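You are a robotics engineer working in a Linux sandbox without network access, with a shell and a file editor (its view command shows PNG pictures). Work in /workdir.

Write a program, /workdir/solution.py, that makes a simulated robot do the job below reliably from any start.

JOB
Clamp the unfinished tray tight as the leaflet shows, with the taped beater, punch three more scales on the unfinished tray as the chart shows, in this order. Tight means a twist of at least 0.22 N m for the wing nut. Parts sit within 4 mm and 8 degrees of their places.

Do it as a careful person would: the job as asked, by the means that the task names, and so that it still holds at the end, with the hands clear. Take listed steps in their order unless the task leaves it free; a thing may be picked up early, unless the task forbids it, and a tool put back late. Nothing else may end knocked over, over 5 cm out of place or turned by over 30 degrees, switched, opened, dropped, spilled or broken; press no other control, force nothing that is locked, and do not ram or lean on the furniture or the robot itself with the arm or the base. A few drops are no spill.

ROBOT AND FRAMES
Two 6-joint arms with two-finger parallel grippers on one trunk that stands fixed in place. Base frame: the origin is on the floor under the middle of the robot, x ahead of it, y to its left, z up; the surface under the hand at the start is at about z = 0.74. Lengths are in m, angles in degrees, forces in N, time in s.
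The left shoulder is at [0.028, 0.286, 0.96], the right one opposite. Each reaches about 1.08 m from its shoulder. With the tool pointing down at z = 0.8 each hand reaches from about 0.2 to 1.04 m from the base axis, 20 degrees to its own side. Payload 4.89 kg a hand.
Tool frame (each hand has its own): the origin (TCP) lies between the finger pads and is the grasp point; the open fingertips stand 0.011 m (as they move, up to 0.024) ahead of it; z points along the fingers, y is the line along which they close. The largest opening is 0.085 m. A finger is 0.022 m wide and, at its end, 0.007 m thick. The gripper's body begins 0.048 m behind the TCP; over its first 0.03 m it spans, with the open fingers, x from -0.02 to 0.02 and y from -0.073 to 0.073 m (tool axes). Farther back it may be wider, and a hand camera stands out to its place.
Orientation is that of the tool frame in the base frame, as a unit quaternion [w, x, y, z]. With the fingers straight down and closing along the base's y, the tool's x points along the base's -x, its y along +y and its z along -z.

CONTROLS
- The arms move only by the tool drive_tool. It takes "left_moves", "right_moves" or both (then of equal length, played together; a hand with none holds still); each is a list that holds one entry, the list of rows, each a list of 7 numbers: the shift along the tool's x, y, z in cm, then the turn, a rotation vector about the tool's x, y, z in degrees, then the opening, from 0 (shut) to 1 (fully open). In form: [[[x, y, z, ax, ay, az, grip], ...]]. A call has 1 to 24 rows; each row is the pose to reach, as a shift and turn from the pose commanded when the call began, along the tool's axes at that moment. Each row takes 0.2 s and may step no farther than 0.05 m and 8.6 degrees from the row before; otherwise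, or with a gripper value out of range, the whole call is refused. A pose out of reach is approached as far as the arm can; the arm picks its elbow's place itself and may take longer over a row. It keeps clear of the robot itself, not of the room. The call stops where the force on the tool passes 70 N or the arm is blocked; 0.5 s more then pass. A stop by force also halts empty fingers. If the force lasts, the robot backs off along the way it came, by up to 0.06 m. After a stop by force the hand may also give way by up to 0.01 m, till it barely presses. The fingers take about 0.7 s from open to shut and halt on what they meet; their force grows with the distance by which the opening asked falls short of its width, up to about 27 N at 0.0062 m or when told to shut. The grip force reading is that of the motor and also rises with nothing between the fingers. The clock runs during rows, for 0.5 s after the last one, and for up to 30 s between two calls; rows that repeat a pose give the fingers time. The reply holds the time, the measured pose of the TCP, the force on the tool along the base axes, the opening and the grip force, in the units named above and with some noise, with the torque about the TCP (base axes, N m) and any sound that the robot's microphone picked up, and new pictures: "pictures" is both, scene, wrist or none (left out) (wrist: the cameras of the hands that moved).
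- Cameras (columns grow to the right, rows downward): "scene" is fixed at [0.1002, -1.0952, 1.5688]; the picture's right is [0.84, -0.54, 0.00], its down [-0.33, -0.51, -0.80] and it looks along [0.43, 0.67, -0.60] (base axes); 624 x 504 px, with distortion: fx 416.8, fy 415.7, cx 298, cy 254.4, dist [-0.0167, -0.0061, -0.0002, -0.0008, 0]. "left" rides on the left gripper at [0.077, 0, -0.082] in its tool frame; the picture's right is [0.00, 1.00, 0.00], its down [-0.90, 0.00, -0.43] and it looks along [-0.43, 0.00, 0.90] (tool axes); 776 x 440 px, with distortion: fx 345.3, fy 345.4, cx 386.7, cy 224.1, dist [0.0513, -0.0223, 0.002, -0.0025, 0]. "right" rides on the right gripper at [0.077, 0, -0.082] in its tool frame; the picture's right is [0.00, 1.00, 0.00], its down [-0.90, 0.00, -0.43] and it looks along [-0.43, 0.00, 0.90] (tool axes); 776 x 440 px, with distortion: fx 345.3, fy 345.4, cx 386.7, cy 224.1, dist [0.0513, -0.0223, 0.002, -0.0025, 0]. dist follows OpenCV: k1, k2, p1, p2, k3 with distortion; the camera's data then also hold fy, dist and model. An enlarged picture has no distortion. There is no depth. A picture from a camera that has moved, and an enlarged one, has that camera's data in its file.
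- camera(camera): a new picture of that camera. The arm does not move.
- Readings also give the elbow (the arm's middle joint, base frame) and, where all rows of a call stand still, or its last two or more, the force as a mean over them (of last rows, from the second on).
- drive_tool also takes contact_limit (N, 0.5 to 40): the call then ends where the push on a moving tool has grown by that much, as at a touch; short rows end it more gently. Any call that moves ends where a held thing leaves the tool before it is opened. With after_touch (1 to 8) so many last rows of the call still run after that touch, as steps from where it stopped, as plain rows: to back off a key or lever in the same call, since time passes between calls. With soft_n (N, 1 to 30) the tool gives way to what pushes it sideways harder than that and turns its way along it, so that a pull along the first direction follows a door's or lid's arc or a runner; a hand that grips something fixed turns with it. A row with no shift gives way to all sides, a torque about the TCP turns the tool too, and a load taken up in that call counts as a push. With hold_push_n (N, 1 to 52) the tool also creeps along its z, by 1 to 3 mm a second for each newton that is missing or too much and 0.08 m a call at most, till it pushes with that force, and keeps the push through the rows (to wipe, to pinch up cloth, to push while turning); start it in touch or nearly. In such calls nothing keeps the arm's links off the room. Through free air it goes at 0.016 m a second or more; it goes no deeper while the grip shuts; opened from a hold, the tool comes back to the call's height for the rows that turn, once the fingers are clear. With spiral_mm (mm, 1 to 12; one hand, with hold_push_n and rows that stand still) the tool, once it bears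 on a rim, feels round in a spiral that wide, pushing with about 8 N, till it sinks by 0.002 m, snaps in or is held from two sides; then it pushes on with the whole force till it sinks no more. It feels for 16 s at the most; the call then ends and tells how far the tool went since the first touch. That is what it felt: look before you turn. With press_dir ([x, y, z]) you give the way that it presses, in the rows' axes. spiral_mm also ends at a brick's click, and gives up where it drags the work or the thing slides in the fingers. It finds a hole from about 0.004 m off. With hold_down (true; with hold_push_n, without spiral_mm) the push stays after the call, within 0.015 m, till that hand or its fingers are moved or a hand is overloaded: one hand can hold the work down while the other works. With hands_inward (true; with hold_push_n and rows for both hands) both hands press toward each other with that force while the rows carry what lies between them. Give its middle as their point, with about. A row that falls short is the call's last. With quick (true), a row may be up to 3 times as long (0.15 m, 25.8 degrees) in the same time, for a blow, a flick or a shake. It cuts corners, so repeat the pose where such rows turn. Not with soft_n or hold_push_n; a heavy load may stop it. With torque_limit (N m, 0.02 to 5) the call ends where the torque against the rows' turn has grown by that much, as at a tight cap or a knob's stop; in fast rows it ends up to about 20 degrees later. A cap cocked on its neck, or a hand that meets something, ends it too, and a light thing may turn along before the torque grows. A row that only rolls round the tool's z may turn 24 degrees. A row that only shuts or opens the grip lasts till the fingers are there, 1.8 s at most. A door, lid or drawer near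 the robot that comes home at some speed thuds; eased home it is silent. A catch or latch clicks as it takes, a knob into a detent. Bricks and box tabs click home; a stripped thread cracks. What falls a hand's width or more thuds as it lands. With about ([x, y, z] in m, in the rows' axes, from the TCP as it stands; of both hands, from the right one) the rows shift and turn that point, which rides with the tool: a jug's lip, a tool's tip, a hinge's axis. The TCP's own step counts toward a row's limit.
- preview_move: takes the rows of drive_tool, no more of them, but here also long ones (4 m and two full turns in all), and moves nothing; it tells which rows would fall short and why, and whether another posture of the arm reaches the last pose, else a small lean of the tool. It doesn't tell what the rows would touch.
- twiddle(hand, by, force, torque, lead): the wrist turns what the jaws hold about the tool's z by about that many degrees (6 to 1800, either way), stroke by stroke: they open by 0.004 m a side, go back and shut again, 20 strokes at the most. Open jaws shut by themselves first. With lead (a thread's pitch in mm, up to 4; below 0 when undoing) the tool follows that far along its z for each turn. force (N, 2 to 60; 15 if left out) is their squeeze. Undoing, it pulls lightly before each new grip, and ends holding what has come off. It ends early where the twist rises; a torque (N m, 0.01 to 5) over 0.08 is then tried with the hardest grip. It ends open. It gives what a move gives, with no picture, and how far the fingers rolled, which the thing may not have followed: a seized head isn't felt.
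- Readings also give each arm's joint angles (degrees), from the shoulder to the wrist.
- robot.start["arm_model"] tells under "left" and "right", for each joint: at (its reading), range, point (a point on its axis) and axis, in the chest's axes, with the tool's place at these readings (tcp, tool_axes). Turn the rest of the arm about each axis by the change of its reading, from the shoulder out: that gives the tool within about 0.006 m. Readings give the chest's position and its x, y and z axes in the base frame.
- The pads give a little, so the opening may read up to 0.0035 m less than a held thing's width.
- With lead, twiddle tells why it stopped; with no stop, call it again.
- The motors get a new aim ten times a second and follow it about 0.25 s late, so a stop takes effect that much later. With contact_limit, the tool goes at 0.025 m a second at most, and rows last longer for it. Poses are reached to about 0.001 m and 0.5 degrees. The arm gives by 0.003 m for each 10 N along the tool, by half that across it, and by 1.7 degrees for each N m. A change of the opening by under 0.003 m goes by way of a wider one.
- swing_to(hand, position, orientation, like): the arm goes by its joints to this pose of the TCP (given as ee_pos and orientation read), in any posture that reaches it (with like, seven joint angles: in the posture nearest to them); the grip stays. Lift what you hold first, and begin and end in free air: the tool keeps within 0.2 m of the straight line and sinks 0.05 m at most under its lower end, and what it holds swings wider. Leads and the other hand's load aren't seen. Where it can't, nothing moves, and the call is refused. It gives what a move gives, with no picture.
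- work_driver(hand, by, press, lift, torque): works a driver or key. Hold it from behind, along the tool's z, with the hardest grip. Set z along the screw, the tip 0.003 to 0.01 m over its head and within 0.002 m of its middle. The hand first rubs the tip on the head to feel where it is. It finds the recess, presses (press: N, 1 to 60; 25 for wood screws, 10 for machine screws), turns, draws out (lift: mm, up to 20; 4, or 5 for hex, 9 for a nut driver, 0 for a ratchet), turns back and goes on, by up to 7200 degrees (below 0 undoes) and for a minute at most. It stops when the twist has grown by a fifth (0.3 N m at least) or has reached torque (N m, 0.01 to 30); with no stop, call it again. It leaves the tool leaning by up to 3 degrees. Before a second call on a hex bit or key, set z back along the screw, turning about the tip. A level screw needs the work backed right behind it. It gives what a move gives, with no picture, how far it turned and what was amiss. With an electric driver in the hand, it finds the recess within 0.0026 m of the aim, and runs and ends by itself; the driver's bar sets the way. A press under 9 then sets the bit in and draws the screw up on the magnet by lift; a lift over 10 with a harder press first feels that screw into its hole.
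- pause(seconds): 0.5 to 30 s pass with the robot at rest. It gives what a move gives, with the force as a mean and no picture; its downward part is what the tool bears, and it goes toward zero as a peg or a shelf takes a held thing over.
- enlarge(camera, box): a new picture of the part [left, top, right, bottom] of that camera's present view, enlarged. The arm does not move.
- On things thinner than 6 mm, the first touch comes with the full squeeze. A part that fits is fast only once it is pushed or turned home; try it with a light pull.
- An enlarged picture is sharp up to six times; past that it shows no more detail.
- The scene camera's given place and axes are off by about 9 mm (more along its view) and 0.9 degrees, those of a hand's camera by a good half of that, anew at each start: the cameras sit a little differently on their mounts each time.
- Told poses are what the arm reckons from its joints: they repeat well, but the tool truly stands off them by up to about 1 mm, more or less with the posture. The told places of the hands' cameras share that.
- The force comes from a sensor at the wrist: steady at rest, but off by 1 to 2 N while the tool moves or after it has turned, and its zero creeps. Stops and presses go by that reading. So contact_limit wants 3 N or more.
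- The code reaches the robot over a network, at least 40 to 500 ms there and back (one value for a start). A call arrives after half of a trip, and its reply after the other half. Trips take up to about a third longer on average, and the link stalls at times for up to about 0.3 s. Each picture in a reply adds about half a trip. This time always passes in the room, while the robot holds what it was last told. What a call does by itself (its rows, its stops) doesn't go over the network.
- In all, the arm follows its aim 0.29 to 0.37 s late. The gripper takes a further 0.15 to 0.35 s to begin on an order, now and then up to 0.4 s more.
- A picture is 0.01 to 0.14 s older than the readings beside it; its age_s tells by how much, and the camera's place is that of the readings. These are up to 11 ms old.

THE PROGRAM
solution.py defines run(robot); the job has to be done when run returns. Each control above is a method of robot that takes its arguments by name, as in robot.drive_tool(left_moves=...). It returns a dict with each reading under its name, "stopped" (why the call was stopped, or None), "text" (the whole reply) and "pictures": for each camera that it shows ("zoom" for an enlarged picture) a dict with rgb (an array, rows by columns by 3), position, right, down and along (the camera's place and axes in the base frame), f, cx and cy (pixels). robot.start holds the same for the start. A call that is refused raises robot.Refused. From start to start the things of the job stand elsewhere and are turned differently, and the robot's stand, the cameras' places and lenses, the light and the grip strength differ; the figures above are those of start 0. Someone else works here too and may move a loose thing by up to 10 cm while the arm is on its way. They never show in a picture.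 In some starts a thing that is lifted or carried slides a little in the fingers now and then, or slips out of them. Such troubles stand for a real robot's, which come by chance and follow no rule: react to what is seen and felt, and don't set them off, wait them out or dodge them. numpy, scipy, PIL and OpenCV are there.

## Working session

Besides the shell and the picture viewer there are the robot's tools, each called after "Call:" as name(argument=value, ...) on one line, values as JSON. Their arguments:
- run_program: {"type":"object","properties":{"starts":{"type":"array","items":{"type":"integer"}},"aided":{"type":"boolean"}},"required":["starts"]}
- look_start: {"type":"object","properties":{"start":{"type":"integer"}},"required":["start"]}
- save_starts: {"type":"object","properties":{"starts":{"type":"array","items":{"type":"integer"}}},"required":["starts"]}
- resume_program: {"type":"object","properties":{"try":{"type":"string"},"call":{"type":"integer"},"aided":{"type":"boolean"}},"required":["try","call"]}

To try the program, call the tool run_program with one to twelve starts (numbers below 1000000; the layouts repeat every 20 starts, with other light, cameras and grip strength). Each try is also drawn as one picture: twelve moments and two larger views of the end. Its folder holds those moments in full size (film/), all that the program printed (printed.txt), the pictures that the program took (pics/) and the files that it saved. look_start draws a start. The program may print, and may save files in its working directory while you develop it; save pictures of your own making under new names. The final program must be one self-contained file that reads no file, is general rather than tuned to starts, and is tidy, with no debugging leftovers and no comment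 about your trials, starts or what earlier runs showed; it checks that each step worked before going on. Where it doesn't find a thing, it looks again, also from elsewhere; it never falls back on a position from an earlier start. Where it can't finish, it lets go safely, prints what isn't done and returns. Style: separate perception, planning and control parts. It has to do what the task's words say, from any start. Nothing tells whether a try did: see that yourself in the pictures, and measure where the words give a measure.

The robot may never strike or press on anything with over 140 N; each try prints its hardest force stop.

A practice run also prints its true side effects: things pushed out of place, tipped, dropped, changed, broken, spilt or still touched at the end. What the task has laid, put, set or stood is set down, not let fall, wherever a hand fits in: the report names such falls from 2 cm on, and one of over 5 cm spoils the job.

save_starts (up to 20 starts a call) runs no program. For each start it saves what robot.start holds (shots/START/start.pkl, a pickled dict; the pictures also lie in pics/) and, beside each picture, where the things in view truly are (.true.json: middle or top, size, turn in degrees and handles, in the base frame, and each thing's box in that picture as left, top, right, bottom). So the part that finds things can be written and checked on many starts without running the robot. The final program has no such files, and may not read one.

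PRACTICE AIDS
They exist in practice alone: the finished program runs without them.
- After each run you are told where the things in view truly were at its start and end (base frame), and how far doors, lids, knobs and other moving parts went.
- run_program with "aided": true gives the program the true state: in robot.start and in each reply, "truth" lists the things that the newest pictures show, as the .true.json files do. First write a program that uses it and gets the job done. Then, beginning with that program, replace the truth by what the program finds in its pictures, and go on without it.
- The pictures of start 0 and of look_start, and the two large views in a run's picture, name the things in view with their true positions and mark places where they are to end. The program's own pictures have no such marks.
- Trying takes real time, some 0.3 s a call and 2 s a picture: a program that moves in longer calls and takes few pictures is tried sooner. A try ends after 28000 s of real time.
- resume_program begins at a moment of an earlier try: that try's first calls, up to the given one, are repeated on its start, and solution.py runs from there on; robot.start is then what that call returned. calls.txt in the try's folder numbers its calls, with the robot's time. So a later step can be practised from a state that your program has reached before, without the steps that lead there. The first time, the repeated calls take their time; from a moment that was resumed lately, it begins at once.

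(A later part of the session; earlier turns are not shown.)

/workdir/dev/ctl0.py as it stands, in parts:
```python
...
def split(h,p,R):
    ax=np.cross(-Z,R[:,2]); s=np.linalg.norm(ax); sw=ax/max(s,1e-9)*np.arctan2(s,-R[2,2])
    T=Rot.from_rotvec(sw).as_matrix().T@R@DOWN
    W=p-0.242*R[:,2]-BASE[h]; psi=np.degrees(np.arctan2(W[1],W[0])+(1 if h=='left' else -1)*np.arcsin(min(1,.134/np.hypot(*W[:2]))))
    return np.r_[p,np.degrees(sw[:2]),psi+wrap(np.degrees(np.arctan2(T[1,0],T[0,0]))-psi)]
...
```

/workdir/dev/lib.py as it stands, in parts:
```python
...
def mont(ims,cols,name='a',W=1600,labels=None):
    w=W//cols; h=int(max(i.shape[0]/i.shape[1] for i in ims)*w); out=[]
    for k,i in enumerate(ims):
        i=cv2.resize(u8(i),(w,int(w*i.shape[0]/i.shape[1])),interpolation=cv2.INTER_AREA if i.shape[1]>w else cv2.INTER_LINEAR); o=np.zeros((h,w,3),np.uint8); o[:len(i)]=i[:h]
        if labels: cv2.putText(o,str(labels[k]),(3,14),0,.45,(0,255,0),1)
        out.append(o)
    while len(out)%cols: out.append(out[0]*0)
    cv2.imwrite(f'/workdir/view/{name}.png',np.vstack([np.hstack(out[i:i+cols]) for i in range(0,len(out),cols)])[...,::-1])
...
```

```bash
cd /workdir; cat src/d2_clamp.py src/d0_hand.py src/d9_job.py
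```

```text
# ---- Clamping the tray -----------------------------------------------------------------

THREAD_START, NUT_SEAT, THREAD_PITCH = -0.0152, -0.0227, 0.00125
FORK_PLAY = 44
TIGHT = 0.42


def rolls(angle, step):
    return [turn(Z, part) for part in np.linspace(0, angle, int(np.ceil(abs(angle) / step)) + 1)[1:]]


def screwed(nut, angle):
    """A nut's pose after it has been turned clockwise by this angle."""
    return raised(nut, -THREAD_PITCH * angle / 360) @ turn(Z, -angle)


class Clamping:
    """The leaflet's steps: the pad, the tray, two straps, two wing nuts."""

    def __init__(self, worker):
        self.worker, self.bench, self.hand = worker, worker.bench, worker.right
        self.tray_seat = self.bench.board @ shift(0, 0, BOARD_TOP + PAD_TOP) @ turn(Z, -90)
        self.nuts = []

    def seats(self, kind, stud):
        stud = shift(place_of(stud)) @ turn(Z, yaw_of(self.bench.board) + 90)
        if kind == "strap":
            return any_yaw(raised(stud, HEEL_TOP - STUD_TOP), 180)
        return any_yaw(raised(stud, THREAD_START), 30)

    def lay_pad(self):
        goals = any_yaw(raised(self.bench.board, BOARD_TOP), 30)
        self.worker.persist(self.worker.bring, self.bench.one("pad"), goals, 0.003, 16)

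    def keep_in_reach(self, part):
        """Lay a part aside if the tray, once it is on the pad, would leave no room to take it."""
        if part.lost:
            self.worker.search(self.hand, part)
        later = self.worker.scene(self.hand).after({self.bench.one("tray"): self.tray_seat})
        if plan_transfer(later, self.hand.arm, part, self.seats(part.kind, self.bench.studs[0])):
            return True
        self.worker.lay_aside(part, [self.bench, later])
        return False

    def seat_tray(self, tray):
        """Set the tray on the pad, then push it to the very middle with the fingertips at its rim."""
        hand, middle = self.hand, place_of(self.tray_seat)
        if not self.worker.bring(tray, [self.tray_seat], 0.011, 5):
            return False
        if not is_near(tray.pose, self.tray_seat, 0.0016, 5):
            for way in heading(np.arange(45.0, 360, 90)):
                if (place_of(tray.pose) - middle) @ way > 0.0008:
                    rim = middle + (TRAY_RADIUS + 0.0092) * way + (TRAY_TOP + 0.015) * Z
                    goal = hand_pose(rim, wrap(bearing(way), 180))
                    hand.opening = 0.002
                    self.worker.travel(hand, shift(0.016 * way) @ goal)
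                    hand.touch(goal, 15.0, 0.002)
                    hand.move(shift(0.008 * way) @ goal, shift(0.008 * way + HOVER * Z) @ goal)
            self.worker.inspect(hand, tray, self.tray_seat)
        return not tray.lost and is_near(tray.pose, self.tray_seat, 0.002, 5)

    def lay_tray(self):
        for part in self.bench.all("nut") + self.bench.all("strap"):
            self.worker.persist(self.keep_in_reach, part)
        self.worker.persist(self.seat_tray, self.bench.one("tray"))

    def fit_pair(self, kind, angle):
        """Put one part of this kind over each stud, the left one on the left."""
        parts = sorted(self.bench.all(kind), key=lambda part: -part.pose[1, 3])
        for part, stud in zip(parts, self.bench.studs):
            self.worker.persist(self.worker.bring, part, self.seats(kind, stud), 0.003, angle)
        return parts

    def lay_straps(self):
        self.fit_pair("strap", 6)

    def start_nuts(self):
        self.nuts = list(zip(self.fit_pair("nut", 16), self.bench.studs))

    def over_nut(self, nut, stud, offset, lowest):
        """The upright hand on the stud's axis at the nut's height, turned by offset from its wings."""
        ahead = bearing(place_of(stud) - self.hand.arm.base) - 15
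        yaw = ahead + lowest + (yaw_of(nut.pose) + offset - ahead - lowest) % 180
        return hand_pose((*stud[:2, 3], nut.pose[2, 3] + 0.0285), yaw), yaw - ahead - lowest

    def reach_nut(self, nut, stud, offset, lowest, opening):
        """See how the wings stand and bring the open fingers down round them."""
        hand = self.hand
        hand.opening = 0.06
        self.worker.travel(hand, raised(self.over_nut(nut, stud, offset, lowest)[0], HOVER))
        score, pose = wing_pose(nut.pose, hand.view(nut.middle(), 0.045))
        if score < 0.3:
            raise Trouble("the wing nut is not to be seen on its stud")
        nut.pose = pose
        goal, stroke = self.over_nut(nut, stud, offset, lowest)
        hand.opening = opening
        hand.move(raised(goal, 0.03), step=0.04)
        if hand.touch(goal, 8.0, 0.004):
            raise Trouble("the fingers met the wing nut")
        return stroke

    def run_down(self, nut, stud):
        """Turn a nut by half turns, pinched by its wing tips, till it all but bears on its strap."""
        hand = self.hand
        stroke = self.reach_nut(nut, stud, 90, -90, 0.058)
        back = [shift(0, 0, THREAD_PITCH * angle / 360) @ turn(Z, -angle) for angle in np.linspace(0, 180, 9)]
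        hand.grip(0)
        while hand.width > 0.04:
            left = (nut.pose[2, 3] - stud[2, 3] - NUT_SEAT) / THREAD_PITCH * 360
            before, stroke = hand.pose, np.clip(left, 1, stroke)
            stiff = hand.drive(rolls(stroke, 23), torque_limit=0.45)
            turned = apart(before, hand.pose)[1]
            nut.pose = screwed(nut.pose, turned)
            if stiff or left - turned < 10:
                break
            stroke = 180
            hand.drive(back + back[-1:] * 2, [0.058] * 10 + [0])
        hand.grip(0.058)
        hand.move(raised(hand.pose, 0.04))
        return nut.pose[2, 3] - stud[2, 3] < NUT_SEAT + THREAD_PITCH / 2

    def tighten(self, nut, stud, most):
        """Turn a nut by this angle at most, the fingers a fork behind its wings. Gives the twist felt."""
        hand = self.hand
        most = min(self.reach_nut(nut, stud, 0, -20, 0.028) + 125, FORK_PLAY + most)
        first = hand.arm.attitude(hand.pose)[2]
        hand.drive(rolls(30, 15) + [turn(Z, 30)] * 2)
        idle = hand.reading("ft_torque")[2]
        hand.drive(rolls(most - 30, max(2.2, (most - 30) / 23)), torque_limit=0.2)
        for _ in range(30):
            hand.drive([turn(Z, 2)] * 3)
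            twist, turned = hand.reading("ft_torque")[2] - idle, first - hand.arm.attitude(hand.pose)[2]
            if twist >= TIGHT or turned > most:
                break
        nut.pose = screwed(nut.pose, max(turned - FORK_PLAY, 0))
        hand.drive(rolls(-30, 15))
        hand.move(raised(hand.pose, 0.04))
        return twist

    def tighten_in_turns(self):
        """Tighten the nuts a little at a time, so that the tray stays level, till each has stayed tight."""
        twists = [TIGHT / 2] * 2
        for nut in self.nuts[::-1] * 8:
            twists.append(self.tighten(*nut, 100 if max(twists[-2:]) < 0.08 else 35))
            if min(twists[-3:]) >= TIGHT:
                print(f"The wing nuts are tight, at {twists[-2]:.2f} and {twists[-1]:.2f} N m.")
                return True
        raise DeadEnd("the wing nuts do not come tight")

    def tighten_nuts(self):
        for nut in self.nuts:
            self.worker.persist(self.run_down, *nut, tries=4)
        self.worker.persist(self.tighten_in_turns, tries=4)
        self.check_tray()

    def tray_sits(self, tray):
        self.worker.inspect(self.hand, tray, self.tray_seat)
        return not tray.lost and is_near(tray.pose, self.tray_seat, 0.004, 8)

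    def check_tray(self):
        self.worker.persist(self.tray_sits, self.bench.one("tray"), tries=2)


# ======================================================================================
# Control
# ======================================================================================


class Trouble(Exception):
    """A step did not go as it should; it may be tried again."""


class DeadEnd(Trouble):
    """Trouble that is worth only one more try."""


class Flaw(Exception):
    """A step came out badly and cannot be mended, but the job can go on."""


class Hand:
    """One arm, with its gripper and its camera."""

    def __init__(self, robot, side, readings):
        self.robot, self.side, self.readings = robot, side, readings
        self.arm = Arm(side, robot.start)
        self.opening = FULL_OPENING
        self.mount = self.wood = None
        self.load = self.hold = self.held_width = None

    def reading(self, name):
        return np.array(self.readings[f"{self.side}_{name}"], float)

    @property
    def pose(self):
        pose = shift(self.reading("ee_pos"))
        pose[:3, :3] = Rotation.from_quat(np.roll(self.reading("orientation"), -1)).as_matrix()
        return pose

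    @property
    def width(self):
        return float(self.reading("width"))

    @property
    def looks_down(self):
        return tilt_of(self.pose @ CAMERA) > 130

    def drive(self, changes, openings=None, **options):
        """One call through these changes of the present pose. Tells whether something stopped it."""
        rows = [[float(value) for value in (*100 * place_of(change), *turn_of(change), opening / FULL_OPENING)]
                for change, opening in zip(changes, openings or itertools.repeat(self.opening))]
        try:
            self.readings.update(self.robot.drive_tool(**{f"{self.side}_moves": [rows]}, **options))
        except self.robot.Refused as refusal:
            raise Trouble(f"a move was refused: {refusal}") from refusal
        if self.load:
            self.check_load()
        return bool(self.readings["stopped"])

    def check_load(self):
        thing, before = self.load, self.load.middle()
        thing.pose = self.pose @ self.hold
        if "left the tool" in (self.readings["stopped"] or ""):
            self.readings.update(self.robot.pause(seconds=1.0), stopped="slip")
        if self.width < 0.0012:
            thing.pose = shift(np.clip((before - thing.middle()) / 2, -0.06, 0.06)) @ thing.pose
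            self.forget_load(lost=True)
            raise Trouble(f"the {thing.kind} slipped out of the fingers")
        if self.width < self.held_width - 0.005:
            self.held_width = self.width
            raise Trouble(f"the {thing.kind} has turned in the fingers")

    def follow(self, poses, **options):
        for first in range(0, len(poses), 22):
            if first and not is_near(self.pose, poses[first - 1], 0.012, 4):
                raise Trouble(f"the {self.side} hand fell short on its way")
            here = inverse(self.pose)
            if self.drive([here @ pose for pose in poses[first:first + 22]], **options):
                return True
        return False

    def move(self, *way, step=0.04):
        """Go through free air by these way points."""
        centre = place_of(self.hold) if self.load else 0 * Z
        step = min(step, 0.03) if self.load else step
        poses = []
        for start, goal in zip((self.pose, *way), way):
            poses += self.arm.glide(start, goal, step, centre)
        if self.follow(poses + [way[-1]]):
            raise Trouble(f"the {self.side} hand was stopped on its way")
        if not is_near(self.pose, way[-1], 0.01, 4):
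            raise Trouble(f"the {self.side} hand fell short of its goal")

    def touch(self, goal, force=5.0, step=0.0025):
        """Feel the way to the goal. Tells whether the tool met something."""
        return self.follow(self.arm.glide(self.pose, goal, step) + [goal], contact_limit=force)

    def settle(self):
        self.drive([np.eye(4)])

    def grip(self, opening):
        self.opening = opening
        self.settle()

    def take_load(self, thing, hold):
        self.load, self.hold, self.held_width = thing, hold, self.width
        thing.held = thing.handled = True

    def forget_load(self, lost=False):
        self.load.lost = self.load.fallen = lost
        self.load.held, self.load = False, None

    def view(self, point=None, radius=None):
        """A picture from this hand's camera: all of it, or enlarged to this radius round a point."""
        if point is None:
            picture = self.robot.camera(camera=self.side)["pictures"][self.side]
        else:
            whole = self.robot.start["pictures"][self.side]
            size = np.array(whole["rgb"].shape[1::-1])
            x, y, depth = moved(inverse(self.pose @ CAMERA @ self.mount), point)
            half = size * np.clip(whole["f"] * radius / depth / size[1], 1 / 12, 1 / 2)
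            middle = np.clip(whole["f"] * np.array([x, y]) / depth + (whole["cx"], whole["cy"]), half, size - half)
            corners = [int(value) for value in (*middle - half, *middle + half)]
            picture = self.robot.enlarge(camera=self.side, box=corners)["pictures"]["zoom"]
        return View(picture, self.reading("ee_pos"), self.width, self.mount, self.wood)


# ---- The job ---------------------------------------------------------------------------

STEPS = ("lay the pad", "lay the tray", "lay the straps", "start the wing nuts", "tighten the wing nuts",
         "punch the first scale", "punch the second scale", "punch the third scale", "put the tools back",
         "see that the tray still sits in its place")


def look_over(worker):
    worker.survey()
    for thing in worker.bench.things:
        if thing.lost:
            worker.search(worker.right, thing)
    worker.measure_studs()
    return True


def actions(worker):
    """What is done for each of the steps."""
    clamping, punching = Clamping(worker), Punching(worker)
    return [clamping.lay_pad, clamping.lay_tray, clamping.lay_straps, clamping.start_nuts, clamping.tighten_nuts,
            *(functools.partial(punching.punch_scale, row) for row in ROWS), punching.put_tools_back,
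            clamping.check_tray]


def run(robot):
    worker, undone = Worker(robot), list(STEPS)
    try:
        worker.persist(look_over, worker, tries=3)
        for step, action in zip(STEPS, actions(worker)):
            try:
                action()
                undone.remove(step)
            except Flaw as flaw:
                print(f"Going on, though {flaw}.")
    except Trouble as trouble:
        print(f"Giving up: {trouble}.")
    finally:
        worker.stand_back()
        print(f"Not done: {', '.join(undone)}." if undone else "The tray is clamped and three scales are punched.")
```

```bash
cd /workdir; cut -c1-200 runs/055_start304/calls.txt | sed -n 30,215p | cut -c1-150 | head -150; cat dev/lib.py
```

```text
30 90.1 s enlarge
31 95.6 s drive_tool
32 97.2 s drive_tool
33 97.4 s enlarge
34 105.9 s drive_tool
35 106.1 s enlarge
36 108.0 s drive_tool
37 110.6 s drive_tool
38 112.6 s drive_tool
39 116.5 s drive_tool
40 117.8 s drive_tool
41 118.0 s enlarge
42 119.8 s drive_tool
43 123.1 s drive_tool
44 124.8 s drive_tool
45 126.6 s drive_tool
46 126.8 s enlarge
47 134.7 s drive_tool
48 135.0 s enlarge
49 137.0 s drive_tool
50 139.7 s drive_tool
51 141.7 s drive_tool
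52 147.3 s drive_tool
53 148.3 s drive_tool
54 150.6 s drive_tool
55 150.8 s enlarge
56 152.7 s drive_tool
57 154.8 s drive_tool
58 156.2 s drive_tool
59 158.1 s drive_tool
60 158.3 s enlarge
61 163.5 s drive_tool
62 164.7 s drive_tool
63 165.0 s enlarge
64 166.8 s drive_tool
65 169.5 s drive_tool
66 172.0 s drive_tool
67 178.2 s drive_tool
68 180.5 s drive_tool
69 181.8 s drive_tool
70 183.5 s drive_tool
71 188.7 s drive_tool
72 192.8 s drive_tool
73 194.2 s drive_tool
74 196.1 s drive_tool
75 201.3 s drive_tool
76 201.5 s enlarge
77 205.4 s drive_tool
78 205.6 s enlarge
79 210.7 s drive_tool
80 211.9 s drive_tool
81 215.0 s drive_tool
82 216.8 s drive_tool
83 222.6 s drive_tool
84 222.8 s enlarge
85 226.8 s drive_tool
86 227.0 s enlarge
87 236.8 s drive_tool
88 238.6 s drive_tool
89 238.8 s enlarge
90 240.8 s drive_tool
91 243.4 s drive_tool
92 245.7 s drive_tool
93 247.3 s drive_tool
94 249.2 s drive_tool
95 254.8 s drive_tool
96 257.6 s drive_tool
97 257.9 s enlarge
98 261.8 s drive_tool
99 262.0 s enlarge
100 265.9 s drive_tool
101 266.1 s enlarge
102 301.5 s drive_tool
103 302.9 s drive_tool
104 303.1 s enlarge
105 307.0 s drive_tool
106 307.2 s enlarge
107 310.9 s drive_tool
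108 311.1 s enlarge
109 323.4 s drive_tool
110 324.9 s drive_tool
111 326.8 s drive_tool
112 328.5 s drive_tool
113 331.1 s drive_tool
114 333.8 s drive_tool
115 335.3 s drive_tool
116 337.0 s pause
117 338.6 s drive_tool
118 340.4 s drive_tool
119 346.8 s drive_tool
120 351.4 s drive_tool
121 351.7 s enlarge
122 355.6 s drive_tool
123 355.9 s enlarge
124 359.7 s drive_tool
125 360.0 s enlarge
126 395.3 s drive_tool
127 397.2 s drive_tool
128 397.4 s enlarge
129 401.7 s drive_tool
130 401.9 s enlarge
131 405.6 s drive_tool
132 405.9 s enlarge
133 434.7 s drive_tool
134 434.9 s enlarge
135 439.2 s drive_tool
136 439.4 s enlarge
137 443.0 s drive_tool
138 443.3 s enlarge
139 456.3 s drive_tool
140 458.3 s drive_tool
141 462.2 s drive_tool
142 465.0 s drive_tool
143 466.8 s drive_tool
144 471.6 s drive_tool
145 471.8 s enlarge
146 475.7 s drive_tool
147 476.0 s enlarge
148 479.9 s drive_tool
149 480.2 s enlarge
150 515.5 s drive_tool
151 517.3 s drive_tool
152 517.5 s enlarge
153 521.9 s drive_tool
154 522.1 s enlarge
155 525.8 s drive_tool
156 526.0 s enlarge
157 556.3 s drive_tool
158 556.5 s enlarge
159 560.8 s drive_tool
160 561.0 s enlarge
161 564.8 s drive_tool
162 565.0 s enlarge
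163 575.6 s drive_tool
164 581.0 s drive_tool
165 582.0 s drive_tool
166 582.5 s enlarge
167 586.3 s drive_tool
168 586.6 s enlarge
169 590.4 s drive_tool
170 590.6 s enlarge
171 626.0 s drive_tool
172 627.9 s drive_tool
173 628.1 s enlarge
174 632.4 s drive_tool
175 632.7 s enlarge
176 636.3 s drive_tool
177 636.5 s enlarge
178 667.5 s drive_tool
179 667.7 s enlarge
import glob,pickle,time,sys,os
import numpy as np
np.set_printoptions(precision=4,suppress=True,linewidth=170)
for _f in sorted(glob.glob('/workdir/src/*.py')): exec(compile(open(_f).read(),_f,'exec'))
S37=[20,21,22,23,26,29,30,31,32,33,35,38]
def raw37(s): return pickle.load(open(f'/workdir/runs/037_start{s}/o.pkl','rb'))
def load37(s):
    d=raw37(s); m=pickle.load(open(f'/workdir/runs/037_start{s}/mount.pkl','rb'))
    return {n:View(p,p['tool'][:3,3],p['width'],m['left' if n in('l0','l1') else 'right']) for n,p in d.items() if n!='truth'},d
def u8(a,lo=0,hi=255):
    a=np.clip((np.asarray(a,float)-lo)/(hi-lo)*255,0,255).astype(np.uint8); return np.ascontiguousarray(np.dstack([a]*3) if a.ndim==2 else a)
def mont(ims,cols,name='a',W=1600,labels=None):
    w=W//cols; h=int(max(i.shape[0]/i.shape[1] for i in ims)*w); out=[]
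    for k,i in enumerate(ims):
        i=cv2.resize(u8(i),(w,int(w*i.shape[0]/i.shape[1])),interpolation=cv2.INTER_AREA if i.shape[1]>w else cv2.INTER_LINEAR); o=np.zeros((h,w,3),np.uint8); o[:len(i)]=i[:h]
        if labels: cv2.putText(o,str(labels[k]),(3,14),0,.45,(0,255,0),1)
        out.append(o)
    while len(out)%cols: out.append(out[0]*0)
    cv2.imwrite(f'/workdir/view/{name}.png',np.vstack([np.hstack(out[i:i+cols]) for i in range(0,len(out),cols)])[...,::-1])
def dots(im,px,c=(0,255,0),r=1):
    for p in np.reshape(px,(-1,2)):
        if abs(p).max()<5000: cv2.circle(im,(int(p[0]*16),int(p[1]*16)),int(r*16),c,-1,cv2.LINE_AA,4)
    return im
def load37(s):
    d=raw37(s); m=pickle.load(open(f'/workdir/runs/037_start{s}/mount.pkl','rb'))
    V={n:View(p,p['tool'][:3,3],p['width'],m['left' if n in('l0','l1') else 'right']) for n,p in d.items() if n!='truth'}
    w=wood_tint([V[f'r{i}'] for i in range(8)]); wl=wood_tint([V['l0'],V['l1']])
    for n,v in V.items(): v.wood=wl if n in('l0','l1') else w
    return V,d
def tpose(t): return shift(t['centre'][:2],t['foot_top_z'][0])@turn(Z,t['yaw'])
def draw(v,shape,pose,im=None,c=(0,255,0),r=1,crop=None):
    im=u8(v.rgb*(.6+.4*v.clear[...,None])) if im is None else im; P=[]
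    for cue,p,n in shape.outline(pose,v): P.append(v.project(moved(pose,p))); dots(im,P[-1],c,r)
    if crop and P:
        P=np.vstack(P); m=(P.min(0)+P.max(0))/2; h=int(np.ptp(P,axis=0).max()*crop); im=cv2.getRectSubPix(im,(h,h),tuple(map(float,m)))
    return im
import json
def true_bench(s):
    th={}
    for c in ['scene','left','right']:
        for t in json.load(open(f'/workdir/shots/{s}/pics/000_{c}.true.json'))['things']: th[(t['name'],str(t.get('centre')))]=t
    T=[t for t in th.values() if t['name'].split()[-1] in BULKS]
    P=[t for t in T if 'punch' in t['name']]
    if not P: return None,None
    P=P[0]['centre']; B=shift(P[0]-.184,P[1]-.16,TABLE); g=Grid(*BENCH,.005); x,y=g.xy[...,0],g.xy[...,1]
    b=Bench(B,g,(x>B[0,3]-.2)&(x<B[0,3]+.58)&(y<B[1,3]+.34)); b.block=shift(P[:2],TABLE); b.things=[Thing(t['name'].split()[-1],tpose(t)) for t in T]
    b.note_tall_things((x>B[0,3]+.58)|((x>B[0,3]+.36)&(abs(y-B[1,3])<.22)))
    return b,pickle.load(open(f'/workdir/shots/{s}/start.pkl','rb'))
def runviews(run,s):
    d=pickle.load(open(f'/workdir/runs/{run:03d}_start{s}/views.pkl','rb')); out={}
    for n,e in d.items():
        p=dict(e['pic']); p['rgb']=cv2.imdecode(p['rgb'],1); v=View(p,*e['args']); v.truth=e['truth']; v.things=e['things']; v.side=e['side']; v.extra=e.get('extra'); out[n]=v
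    return out
def vtruth(v,kind,near=None):
    c=[t for t in v.truth if kind in t['name']]; near=place_of(v.tool) if near is None else near
    return min(c,key=lambda t:np.linalg.norm(t['centre']-near))

def loadpv(f='pv44.pkl'):
    out={}
    for k,d in pickle.load(open('/workdir/dev/'+f,'rb')).items():
        v=View.__new__(View); v.__dict__.update(d); v.rgb=v.rgb.astype(np.float32); out[k]=v
    return out
def survey_views(run,s):
    V=runviews(run,s); sv=list(V.values())[:10]; st=pickle.load(open(f'/workdir/runs/{run:03d}_start{s}/states.pkl','rb'))
    ms={}
    for n,e in pickle.load(open(f'/workdir/runs/{run:03d}_start{s}/views.pkl','rb')).items():
        if e['args'][2] is not None: ms.setdefault(e['side'],e['args'][2:])
    sv=[v for v in sv if v.side in ms]
    for v in sv: v.wood=ms[v.side][1]; v.set_mount(ms[v.side][0])
    return sv,st,V
def state_bench(run,s,name='tighten_nuts'):
    d=dict(pickle.load(open(f'/workdir/runs/{run:03d}_start{s}/states.pkl','rb'))[name]['bench']); b=Bench(d['board'],Grid(*BENCH,.005),d.pop('inland'))
    T=d.pop('things'); b.__dict__.update(d)
    for t in T: b.things.append(Thing(t['kind'],t['pose'])); b.things[-1].home=t['home']
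    return b
def arms(s):
    st=pickle.load(open(f'/workdir/shots/{s%20}/start.pkl','rb')); return Arm('left',st),Arm('right',st)

def mkview(e):
    p=dict(e['pic']); p['rgb']=cv2.imdecode(p['rgb'],1); v=View(p,*e['args']); v.truth=e['truth']; v.side=e['side']; return v
def mkbench(d):
    d=dict(d); b=Bench(d['board'],Grid(*BENCH,.005),d.pop('inland')); T=d.pop('things'); b.__dict__.update(d)
    for t in T: b.things.append(Thing(t['kind'],t['pose'])); b.things[-1].home=t['home']
    return b
_DR={}
def drop(i,f='drops46.pkl'):
    if f not in _DR: _DR[f]=pickle.load(open('/workdir/dev/'+f,'rb'))
    c=_DR[f][i]; b=mkbench(c['state']['bench']); th=b.things[c['state']['index']]; th.lost=True
    return b,th,[mkview(e) for e in c['far']],[mkview(e) for e in c['near']],c['state']['truth']
def crop(v,p,r,im=None):
    h=int(2*r/v.pixel_size(p)); return cv2.getRectSubPix(u8(v.rgb) if im is None else im,(h,h),tuple(map(float,v.project(p))))

def spinset():
    out=[]
    for d,n,a,b in pickle.load(open('/workdir/dev/sp47.pkl','rb')):
        V=[mkview(a),mkview(b)]; p=[p for k,p in b['things'] if k=='punch'][0]; p=V[0].tool@inverse(V[1].tool)@p
        out.append((d[-2:]+'.'+str(n),p,V,45*round(wrap(vtruth(V[0],'punch')['yaw']-yaw_of(p))/45)))
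    for k,v in loadpv('lp44.pkl').items():
        p=[p for kk,p in v.things if kk=='punch'][0]
        if v.opening>.02 or v.opening<.005 or p[2,3]<.79: continue
        try: out.append(('%d.%d'%k,p,[v],45*round(wrap(vtruth(v,'punch')['yaw']-yaw_of(p))/45)))
        except Exception: pass
    return out

def punchset():
    for name,n,e in pickle.load(open('/workdir/dev/pv53.pkl','rb')): yield name,n,e
def punchcase(e):
    v=mkview(e); T=dict(e['things']); v.hide(T['beater'],[Thing('beater',T['beater']).skin],.002); tie_to_tray(v,T['tray'])
    return v,T['punch'],e['extra']['slot']
```

```bash
cd /workdir; grep -n -i "pause\|left the" runs/055_start305/calls.txt | cut -c1-250; ls runs/055_start305/pics/*.png | tr '\n' ' ' | sed 's#runs/055_start305/pics/##g'; echo; ls runs/055_start304/pics/*.png | tr '\n' ' ' | sed 's#runs/055_start304/pics/##g'
```

```text
313:313 757.5 s pause
000_left.png 000_right.png 000_scene.png 003_left.png 006_left.png 010_right.png 012_right.png 015_right.png 019_right.png 022_right.png 024_right.png 027_right.png 029_right.png 032_zoom.png 036_zoom.png 039_zoom.png 043_zoom.png 047_zoom.png 051_zoom.png 053_zoom.png 056_zoom.png 060_zoom.png 062_zoom.png 065_zoom.png 072_zoom.png 078_zoom.png 081_zoom.png 089_zoom.png 095_zoom.png 097_zoom.png 114_zoom.png 117_zoom.png 128_zoom.png 131_zoom.png 134_zoom.png 141_zoom.png 147_zoom.png 150_zoom.png 158_zoom.png 164_zoom.png 168_zoom.png 175_zoom.png 180_zoom.png 183_zoom.png 190_zoom.png 195_zoom.png 198_zoom.png 234_zoom.png 270_zoom.png 292_zoom.png 315_zoom.png 325_zoom.png 337_zoom.png 347_zoom.png 349_zoom.png 351_zoom.png 355_right.png 362_zoom.png 364_zoom.png 366_zoom.png 369_zoom.png 371_zoom.png 373_zoom.png 377_zoom.png 379_zoom.png 381_zoom.png 384_zoom.png 386_zoom.png 388_zoom.png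 391_zoom.png 393_zoom.png 395_zoom.png 399_zoom.png 401_zoom.png 403_zoom.png 406_zoom.png 408_zoom.png 410_zoom.png 413_zoom.png 415_zoom.png 417_zoom.png 421_zoom.png 423_zoom.png 425_zoom.png 428_zoom.png 430_zoom.png 432_zoom.png 435_zoom.png 437_zoom.png 439_zoom.png 443_zoom.png 445_zoom.png 447_zoom.png 450_zoom.png 452_zoom.png 454_zoom.png 457_zoom.png 459_zoom.png 461_zoom.png 464_zoom.png 467_zoom.png 469_zoom.png 472_zoom.png 474_zoom.png 476_zoom.png 479_zoom.png 481_zoom.png 483_zoom.png 486_zoom.png 488_zoom.png 490_zoom.png 
000_left.png 000_right.png 000_scene.png 003_left.png 006_left.png 010_right.png 012_right.png 015_right.png 019_right.png 022_right.png 024_right.png 027_right.png 030_right.png 033_zoom.png 037_zoom.png 040_zoom.png 044_zoom.png 047_zoom.png 054_zoom.png 061_zoom.png 064_zoom.png 072_zoom.png 078_zoom.png 082_zoom.png 098_zoom.png 100_zoom.png 107_zoom.png 110_zoom.png 113_zoom.png 123_zoom.png 125_zoom.png 127_zoom.png 131_zoom.png 133_zoom.png 135_zoom.png 150_zoom.png 152_zoom.png 154_zoom.png 158_zoom.png 160_zoom.png 162_zoom.png 165_zoom.png 167_zoom.png 169_zoom.png 177_zoom.png 179_zoom.png 181_zoom.png 185_zoom.png 187_zoom.png 189_zoom.png 192_zoom.png 194_zoom.png 196_zoom.png 200_zoom.png 203_zoom.png 205_zoom.png 209_zoom.png 211_zoom.png 213_zoom.png 216_zoom.png 218_zoom.png 220_zoom.png 
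```

```bash
cd /workdir/dev; export OMP_NUM_THREADS=1; cat > m1.py <<'E'
from lib import *
import sys
d=sys.argv[1]; a,b=int(sys.argv[2]),int(sys.argv[3]); cols=int(sys.argv[4]); name=sys.argv[5] if len(sys.argv)>5 else 'a'
fs=[f for f in sorted(glob.glob(f'/workdir/runs/{d}/pics/*.png')) if a<=int(os.path.basename(f).split('_')[0])<=b]
mont([cv2.imread(f)[...,::-1] for f in fs],cols,name,labels=[os.path.basename(f) for f in fs])
E
python m1.py 055_start304 107 179 4 a; python m1.py 055_start305 347 366 3 b; sed -n 298,320p ../runs/055_start305/calls.txt; cat ../runs/055_start305/pics/355_right.json
```

```text
298 727.3 s drive_tool
299 728.7 s drive_tool
300 729.9 s drive_tool
301 731.5 s drive_tool
302 735.7 s drive_tool
303 735.8 s enlarge
304 739.6 s drive_tool
305 739.7 s enlarge
306 745.3 s drive_tool
307 745.4 s enlarge
308 747.5 s drive_tool
309 750.1 s drive_tool
310 752.2 s drive_tool
311 752.4 s camera
312 755.8 s drive_tool
313 757.5 s pause
314 758.9 s drive_tool
315 760.8 s drive_tool
316 765.1 s drive_tool
317 765.2 s enlarge
318 769.0 s drive_tool
319 769.1 s enlarge
320 773.0 s drive_tool
{"position": [0.4801, 0.1172, 0.8478], "right": [-0.0433, 0.9991, -0.0001], "down": [0.901, 0.039, 0.4319], "along": [0.4315, 0.0186, -0.902], "f": 345.3, "cx": 386.7, "cy": 224.1, "fy": 345.4, "dist": [0.0513, -0.0223, 0.002, -0.0025, 0], "model": "radial", "age_s": 0.057}
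```

View /workdir/view/a.png

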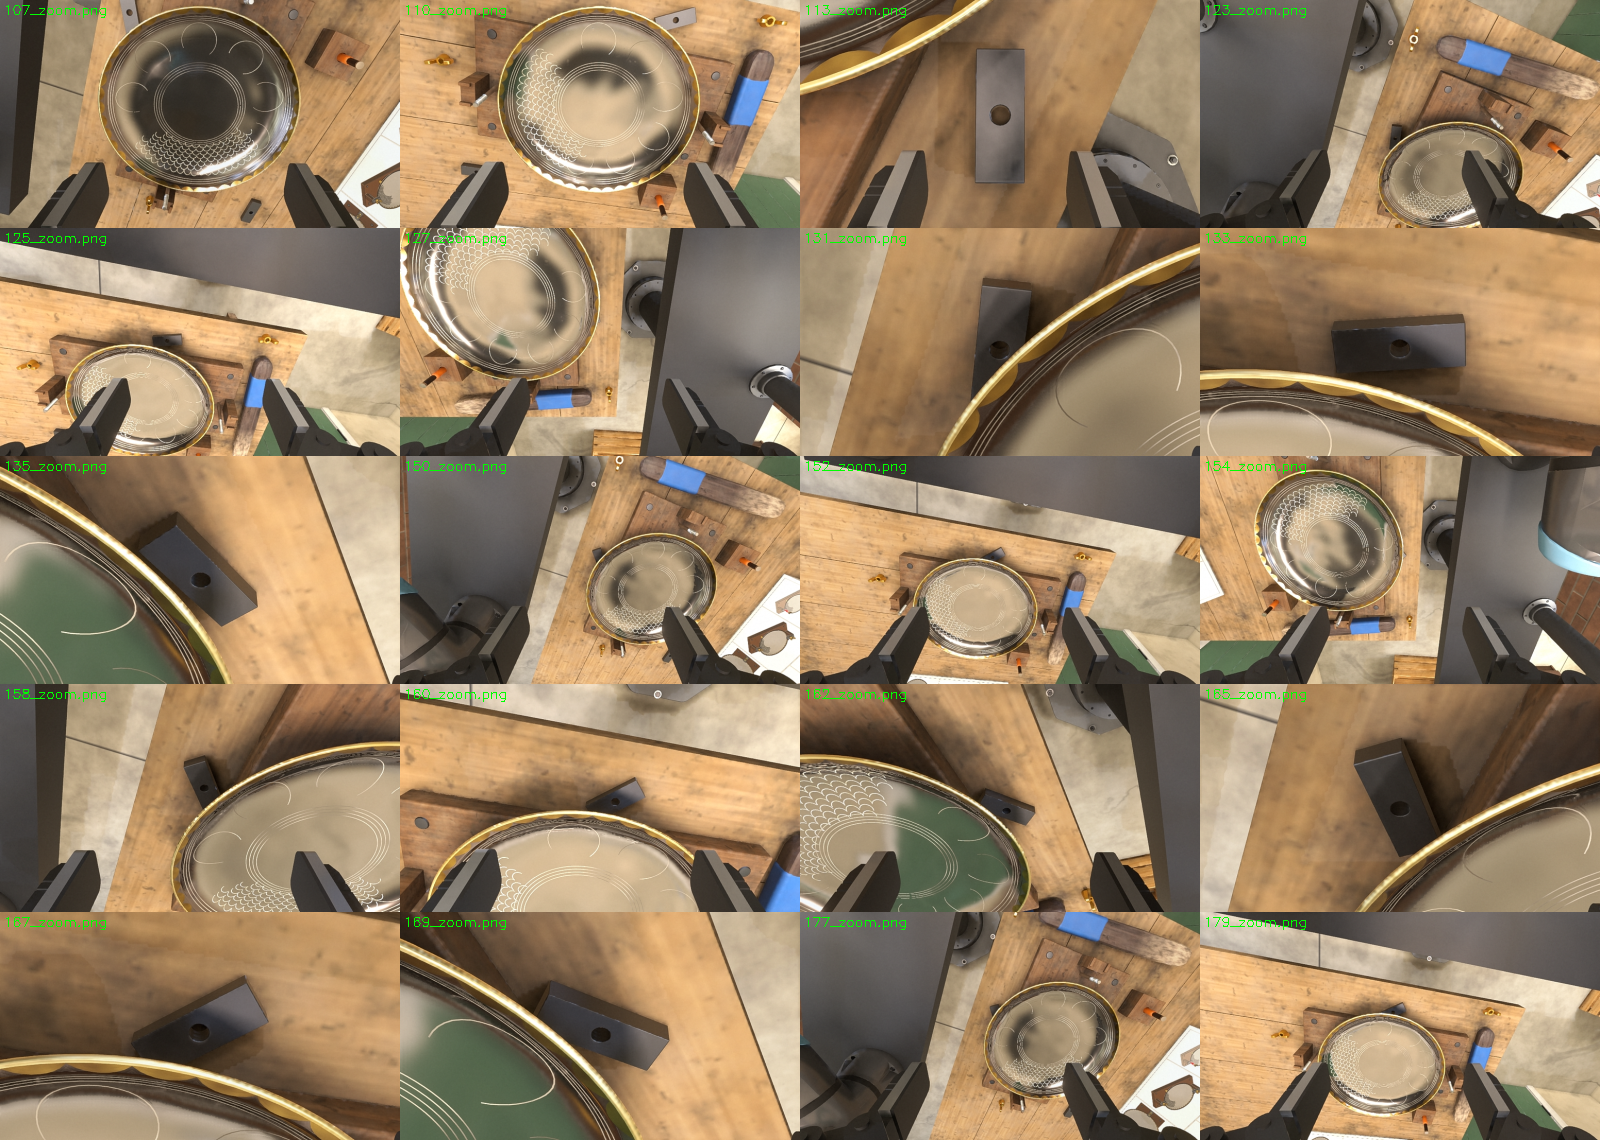

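View /workdir/view/b.png

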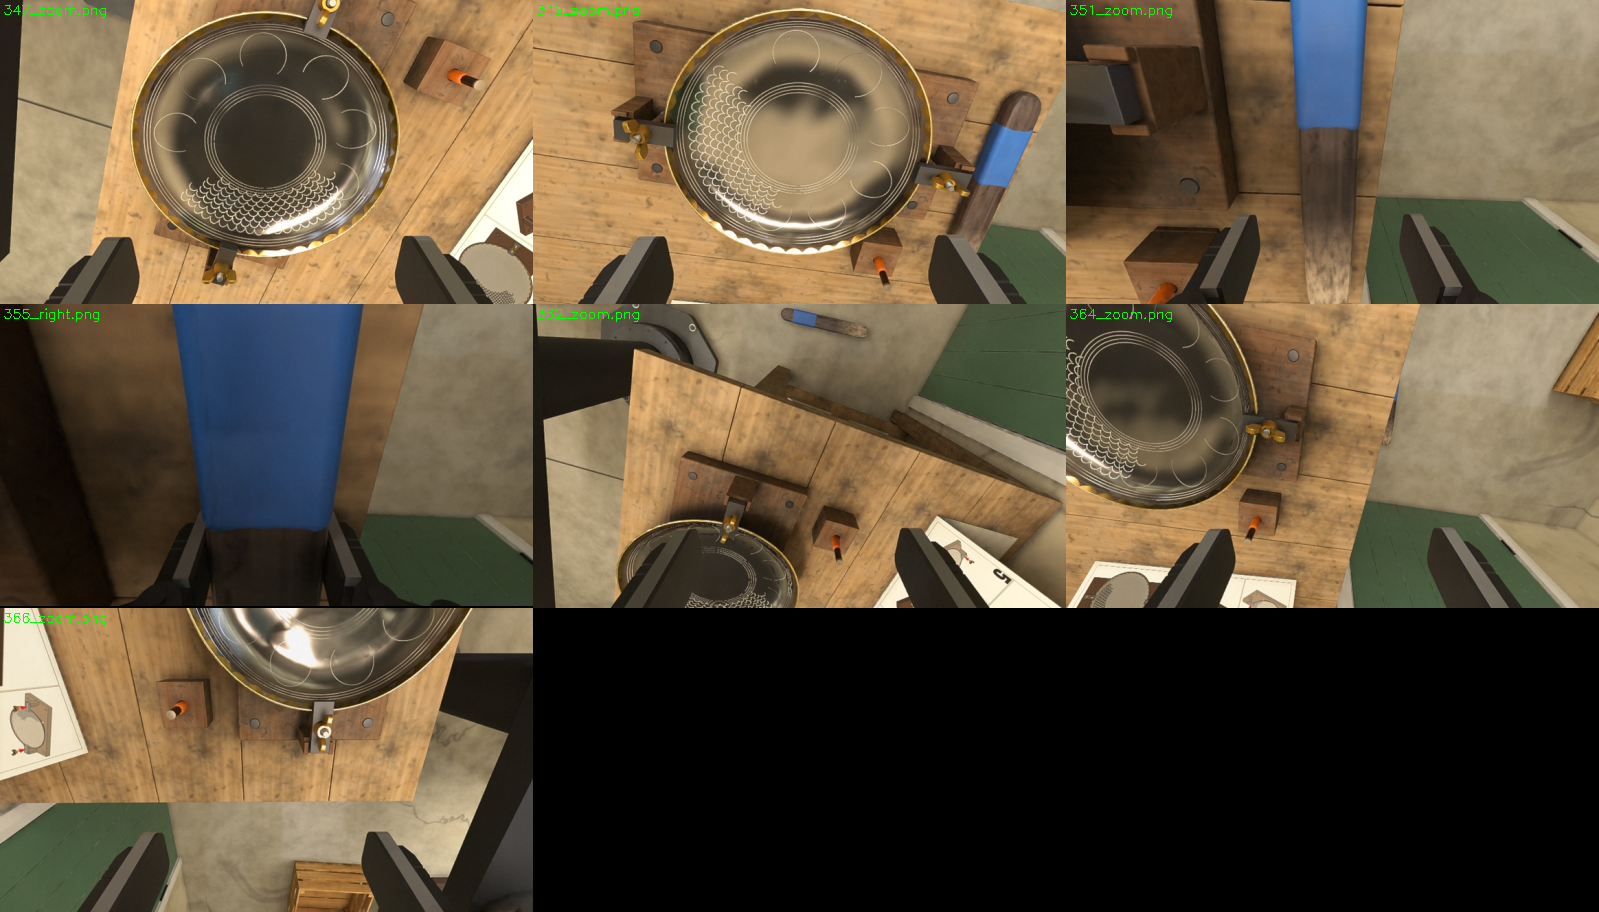

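```bash
cd /workdir; for d in runs/055_start*; do echo $d $(stat -c %y $d/pics/000_left.png | cut -c12-19) $(stat -c %y $d/film.png | cut -c12-19) $(tail -1 $d/calls.txt); done; for d in runs/05[0-4]_start*; do echo $d $(stat -c %y $d/film.png | cut -c12-19) $(tail -1 $d/calls.txt); done; grep -H "Giving up" runs/04[4-9]_*/printed.txt runs/05*/printed.txt | cut -c1-140; grep -h "Trying again" runs/04[8-9]_*/printed.txt runs/05*/printed.txt | sed 's/.*Trying again//' | sort | uniq -c | sort -rn
```

```text
runs/055_start300 00:00:00 00:00:00 490 1180.3 s drive_tool
runs/055_start301 00:00:00 00:00:00 611 1387.6 s drive_tool
runs/055_start302 00:00:00 00:00:00 787 1935.9 s drive_tool
runs/055_start303 00:00:00 00:00:00 777 1716.4 s drive_tool
runs/055_start304 00:00:00 00:00:00 185 690.3 s drive_tool
runs/055_start305 00:00:00 00:00:00 441 1040.6 s drive_tool
runs/055_start306 00:00:00 00:00:00 492 1111.5 s drive_tool
runs/055_start307 00:00:00 00:00:00 504 1279.8 s drive_tool
runs/055_start308 00:00:00 00:00:00 580 1294.0 s drive_tool
runs/055_start309 00:00:00 00:00:00 515 1355.2 s drive_tool
runs/055_start310 00:00:00 00:00:00 678 1455.5 s drive_tool
runs/055_start311 00:00:00 00:00:00 495 1090.7 s drive_tool
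runs/050_start102 00:00:00 324 800.3 s camera
runs/051_start100 00:00:00 413 1010.8 s drive_tool
runs/051_start110 00:00:00 314 806.5 s enlarge
runs/051_start115 00:00:00 400 1043.9 s drive_tool
runs/051_start117 00:00:00 430 1058.6 s drive_tool
runs/051_start122 00:00:00 519 1417.7 s drive_tool
runs/051_start124 00:00:00 448 1150.9 s drive_tool
runs/051_start127 00:00:00 446 1250.4 s drive_tool
runs/051_start129 00:00:00 503 1254.5 s drive_tool
runs/052_start101 00:00:00 228 501.9 s enlarge
runs/052_start103 00:00:00 244 796.2 s drive_tool
runs/052_start105 00:00:00 285 797.9 s drive_tool
runs/052_start111 00:00:00 229 552.0 s enlarge
runs/052_start112 00:00:00 228 480.4 s enlarge
runs/052_start113 00:00:00 229 482.6 s enlarge
runs/052_start114 00:00:00 229 511.0 s enlarge
runs/052_start116 00:00:00 537 2001.9 s drive_tool
runs/053_start110 00:00:00 525 1159.2 s drive_tool
runs/053_start120 00:00:00 453 1169.9 s drive_tool
runs/053_start131 00:00:00 563 1324.0 s drive_tool
runs/053_start132 00:00:00 649 1563.3 s drive_tool
runs/053_start133 00:00:00 462 982.7 s drive_tool
runs/053_start134 00:00:00 463 1063.5 s drive_tool
runs/053_start135 00:00:00 432 1056.6 s drive_tool
runs/053_start136 00:00:00 488 1107.4 s drive_tool
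runs/053_start137 00:00:00 515 1127.1 s drive_tool
runs/053_start138 00:00:00 948 2365.2 s drive_tool
runs/053_start139 00:00:00 744 1878.8 s drive_tool
runs/053_start142 00:00:00 487 1165.2 s drive_tool
runs/054_start138 00:00:00 801 1988.4 s enlarge
runs/045_start42/printed.txt:Giving up: it did not work in several tries.
runs/049_start95/printed.txt:Giving up: there is no way to take the beater.
runs/049_start97/printed.txt:Giving up: it did not work in several tries.
runs/055_start304/printed.txt:Giving up: there is no way to take the strap.
runs/055_start305/printed.txt:Giving up: the beater is nowhere to be seen.
     11 : the beater slipped out of the fingers.
      3 : the strap slipped out of the fingers.
      3 : the punch slipped out of the fingers.
      3 : the fingers did not close on the strap as they should.
      1 : there is no way to take the strap.
      1 : the strap is no longer where it was.
      1 : the pad slipped out of the fingers.
      1 : the pad is no longer where it was.
      1 : the beater is nowhere to be seen.
```

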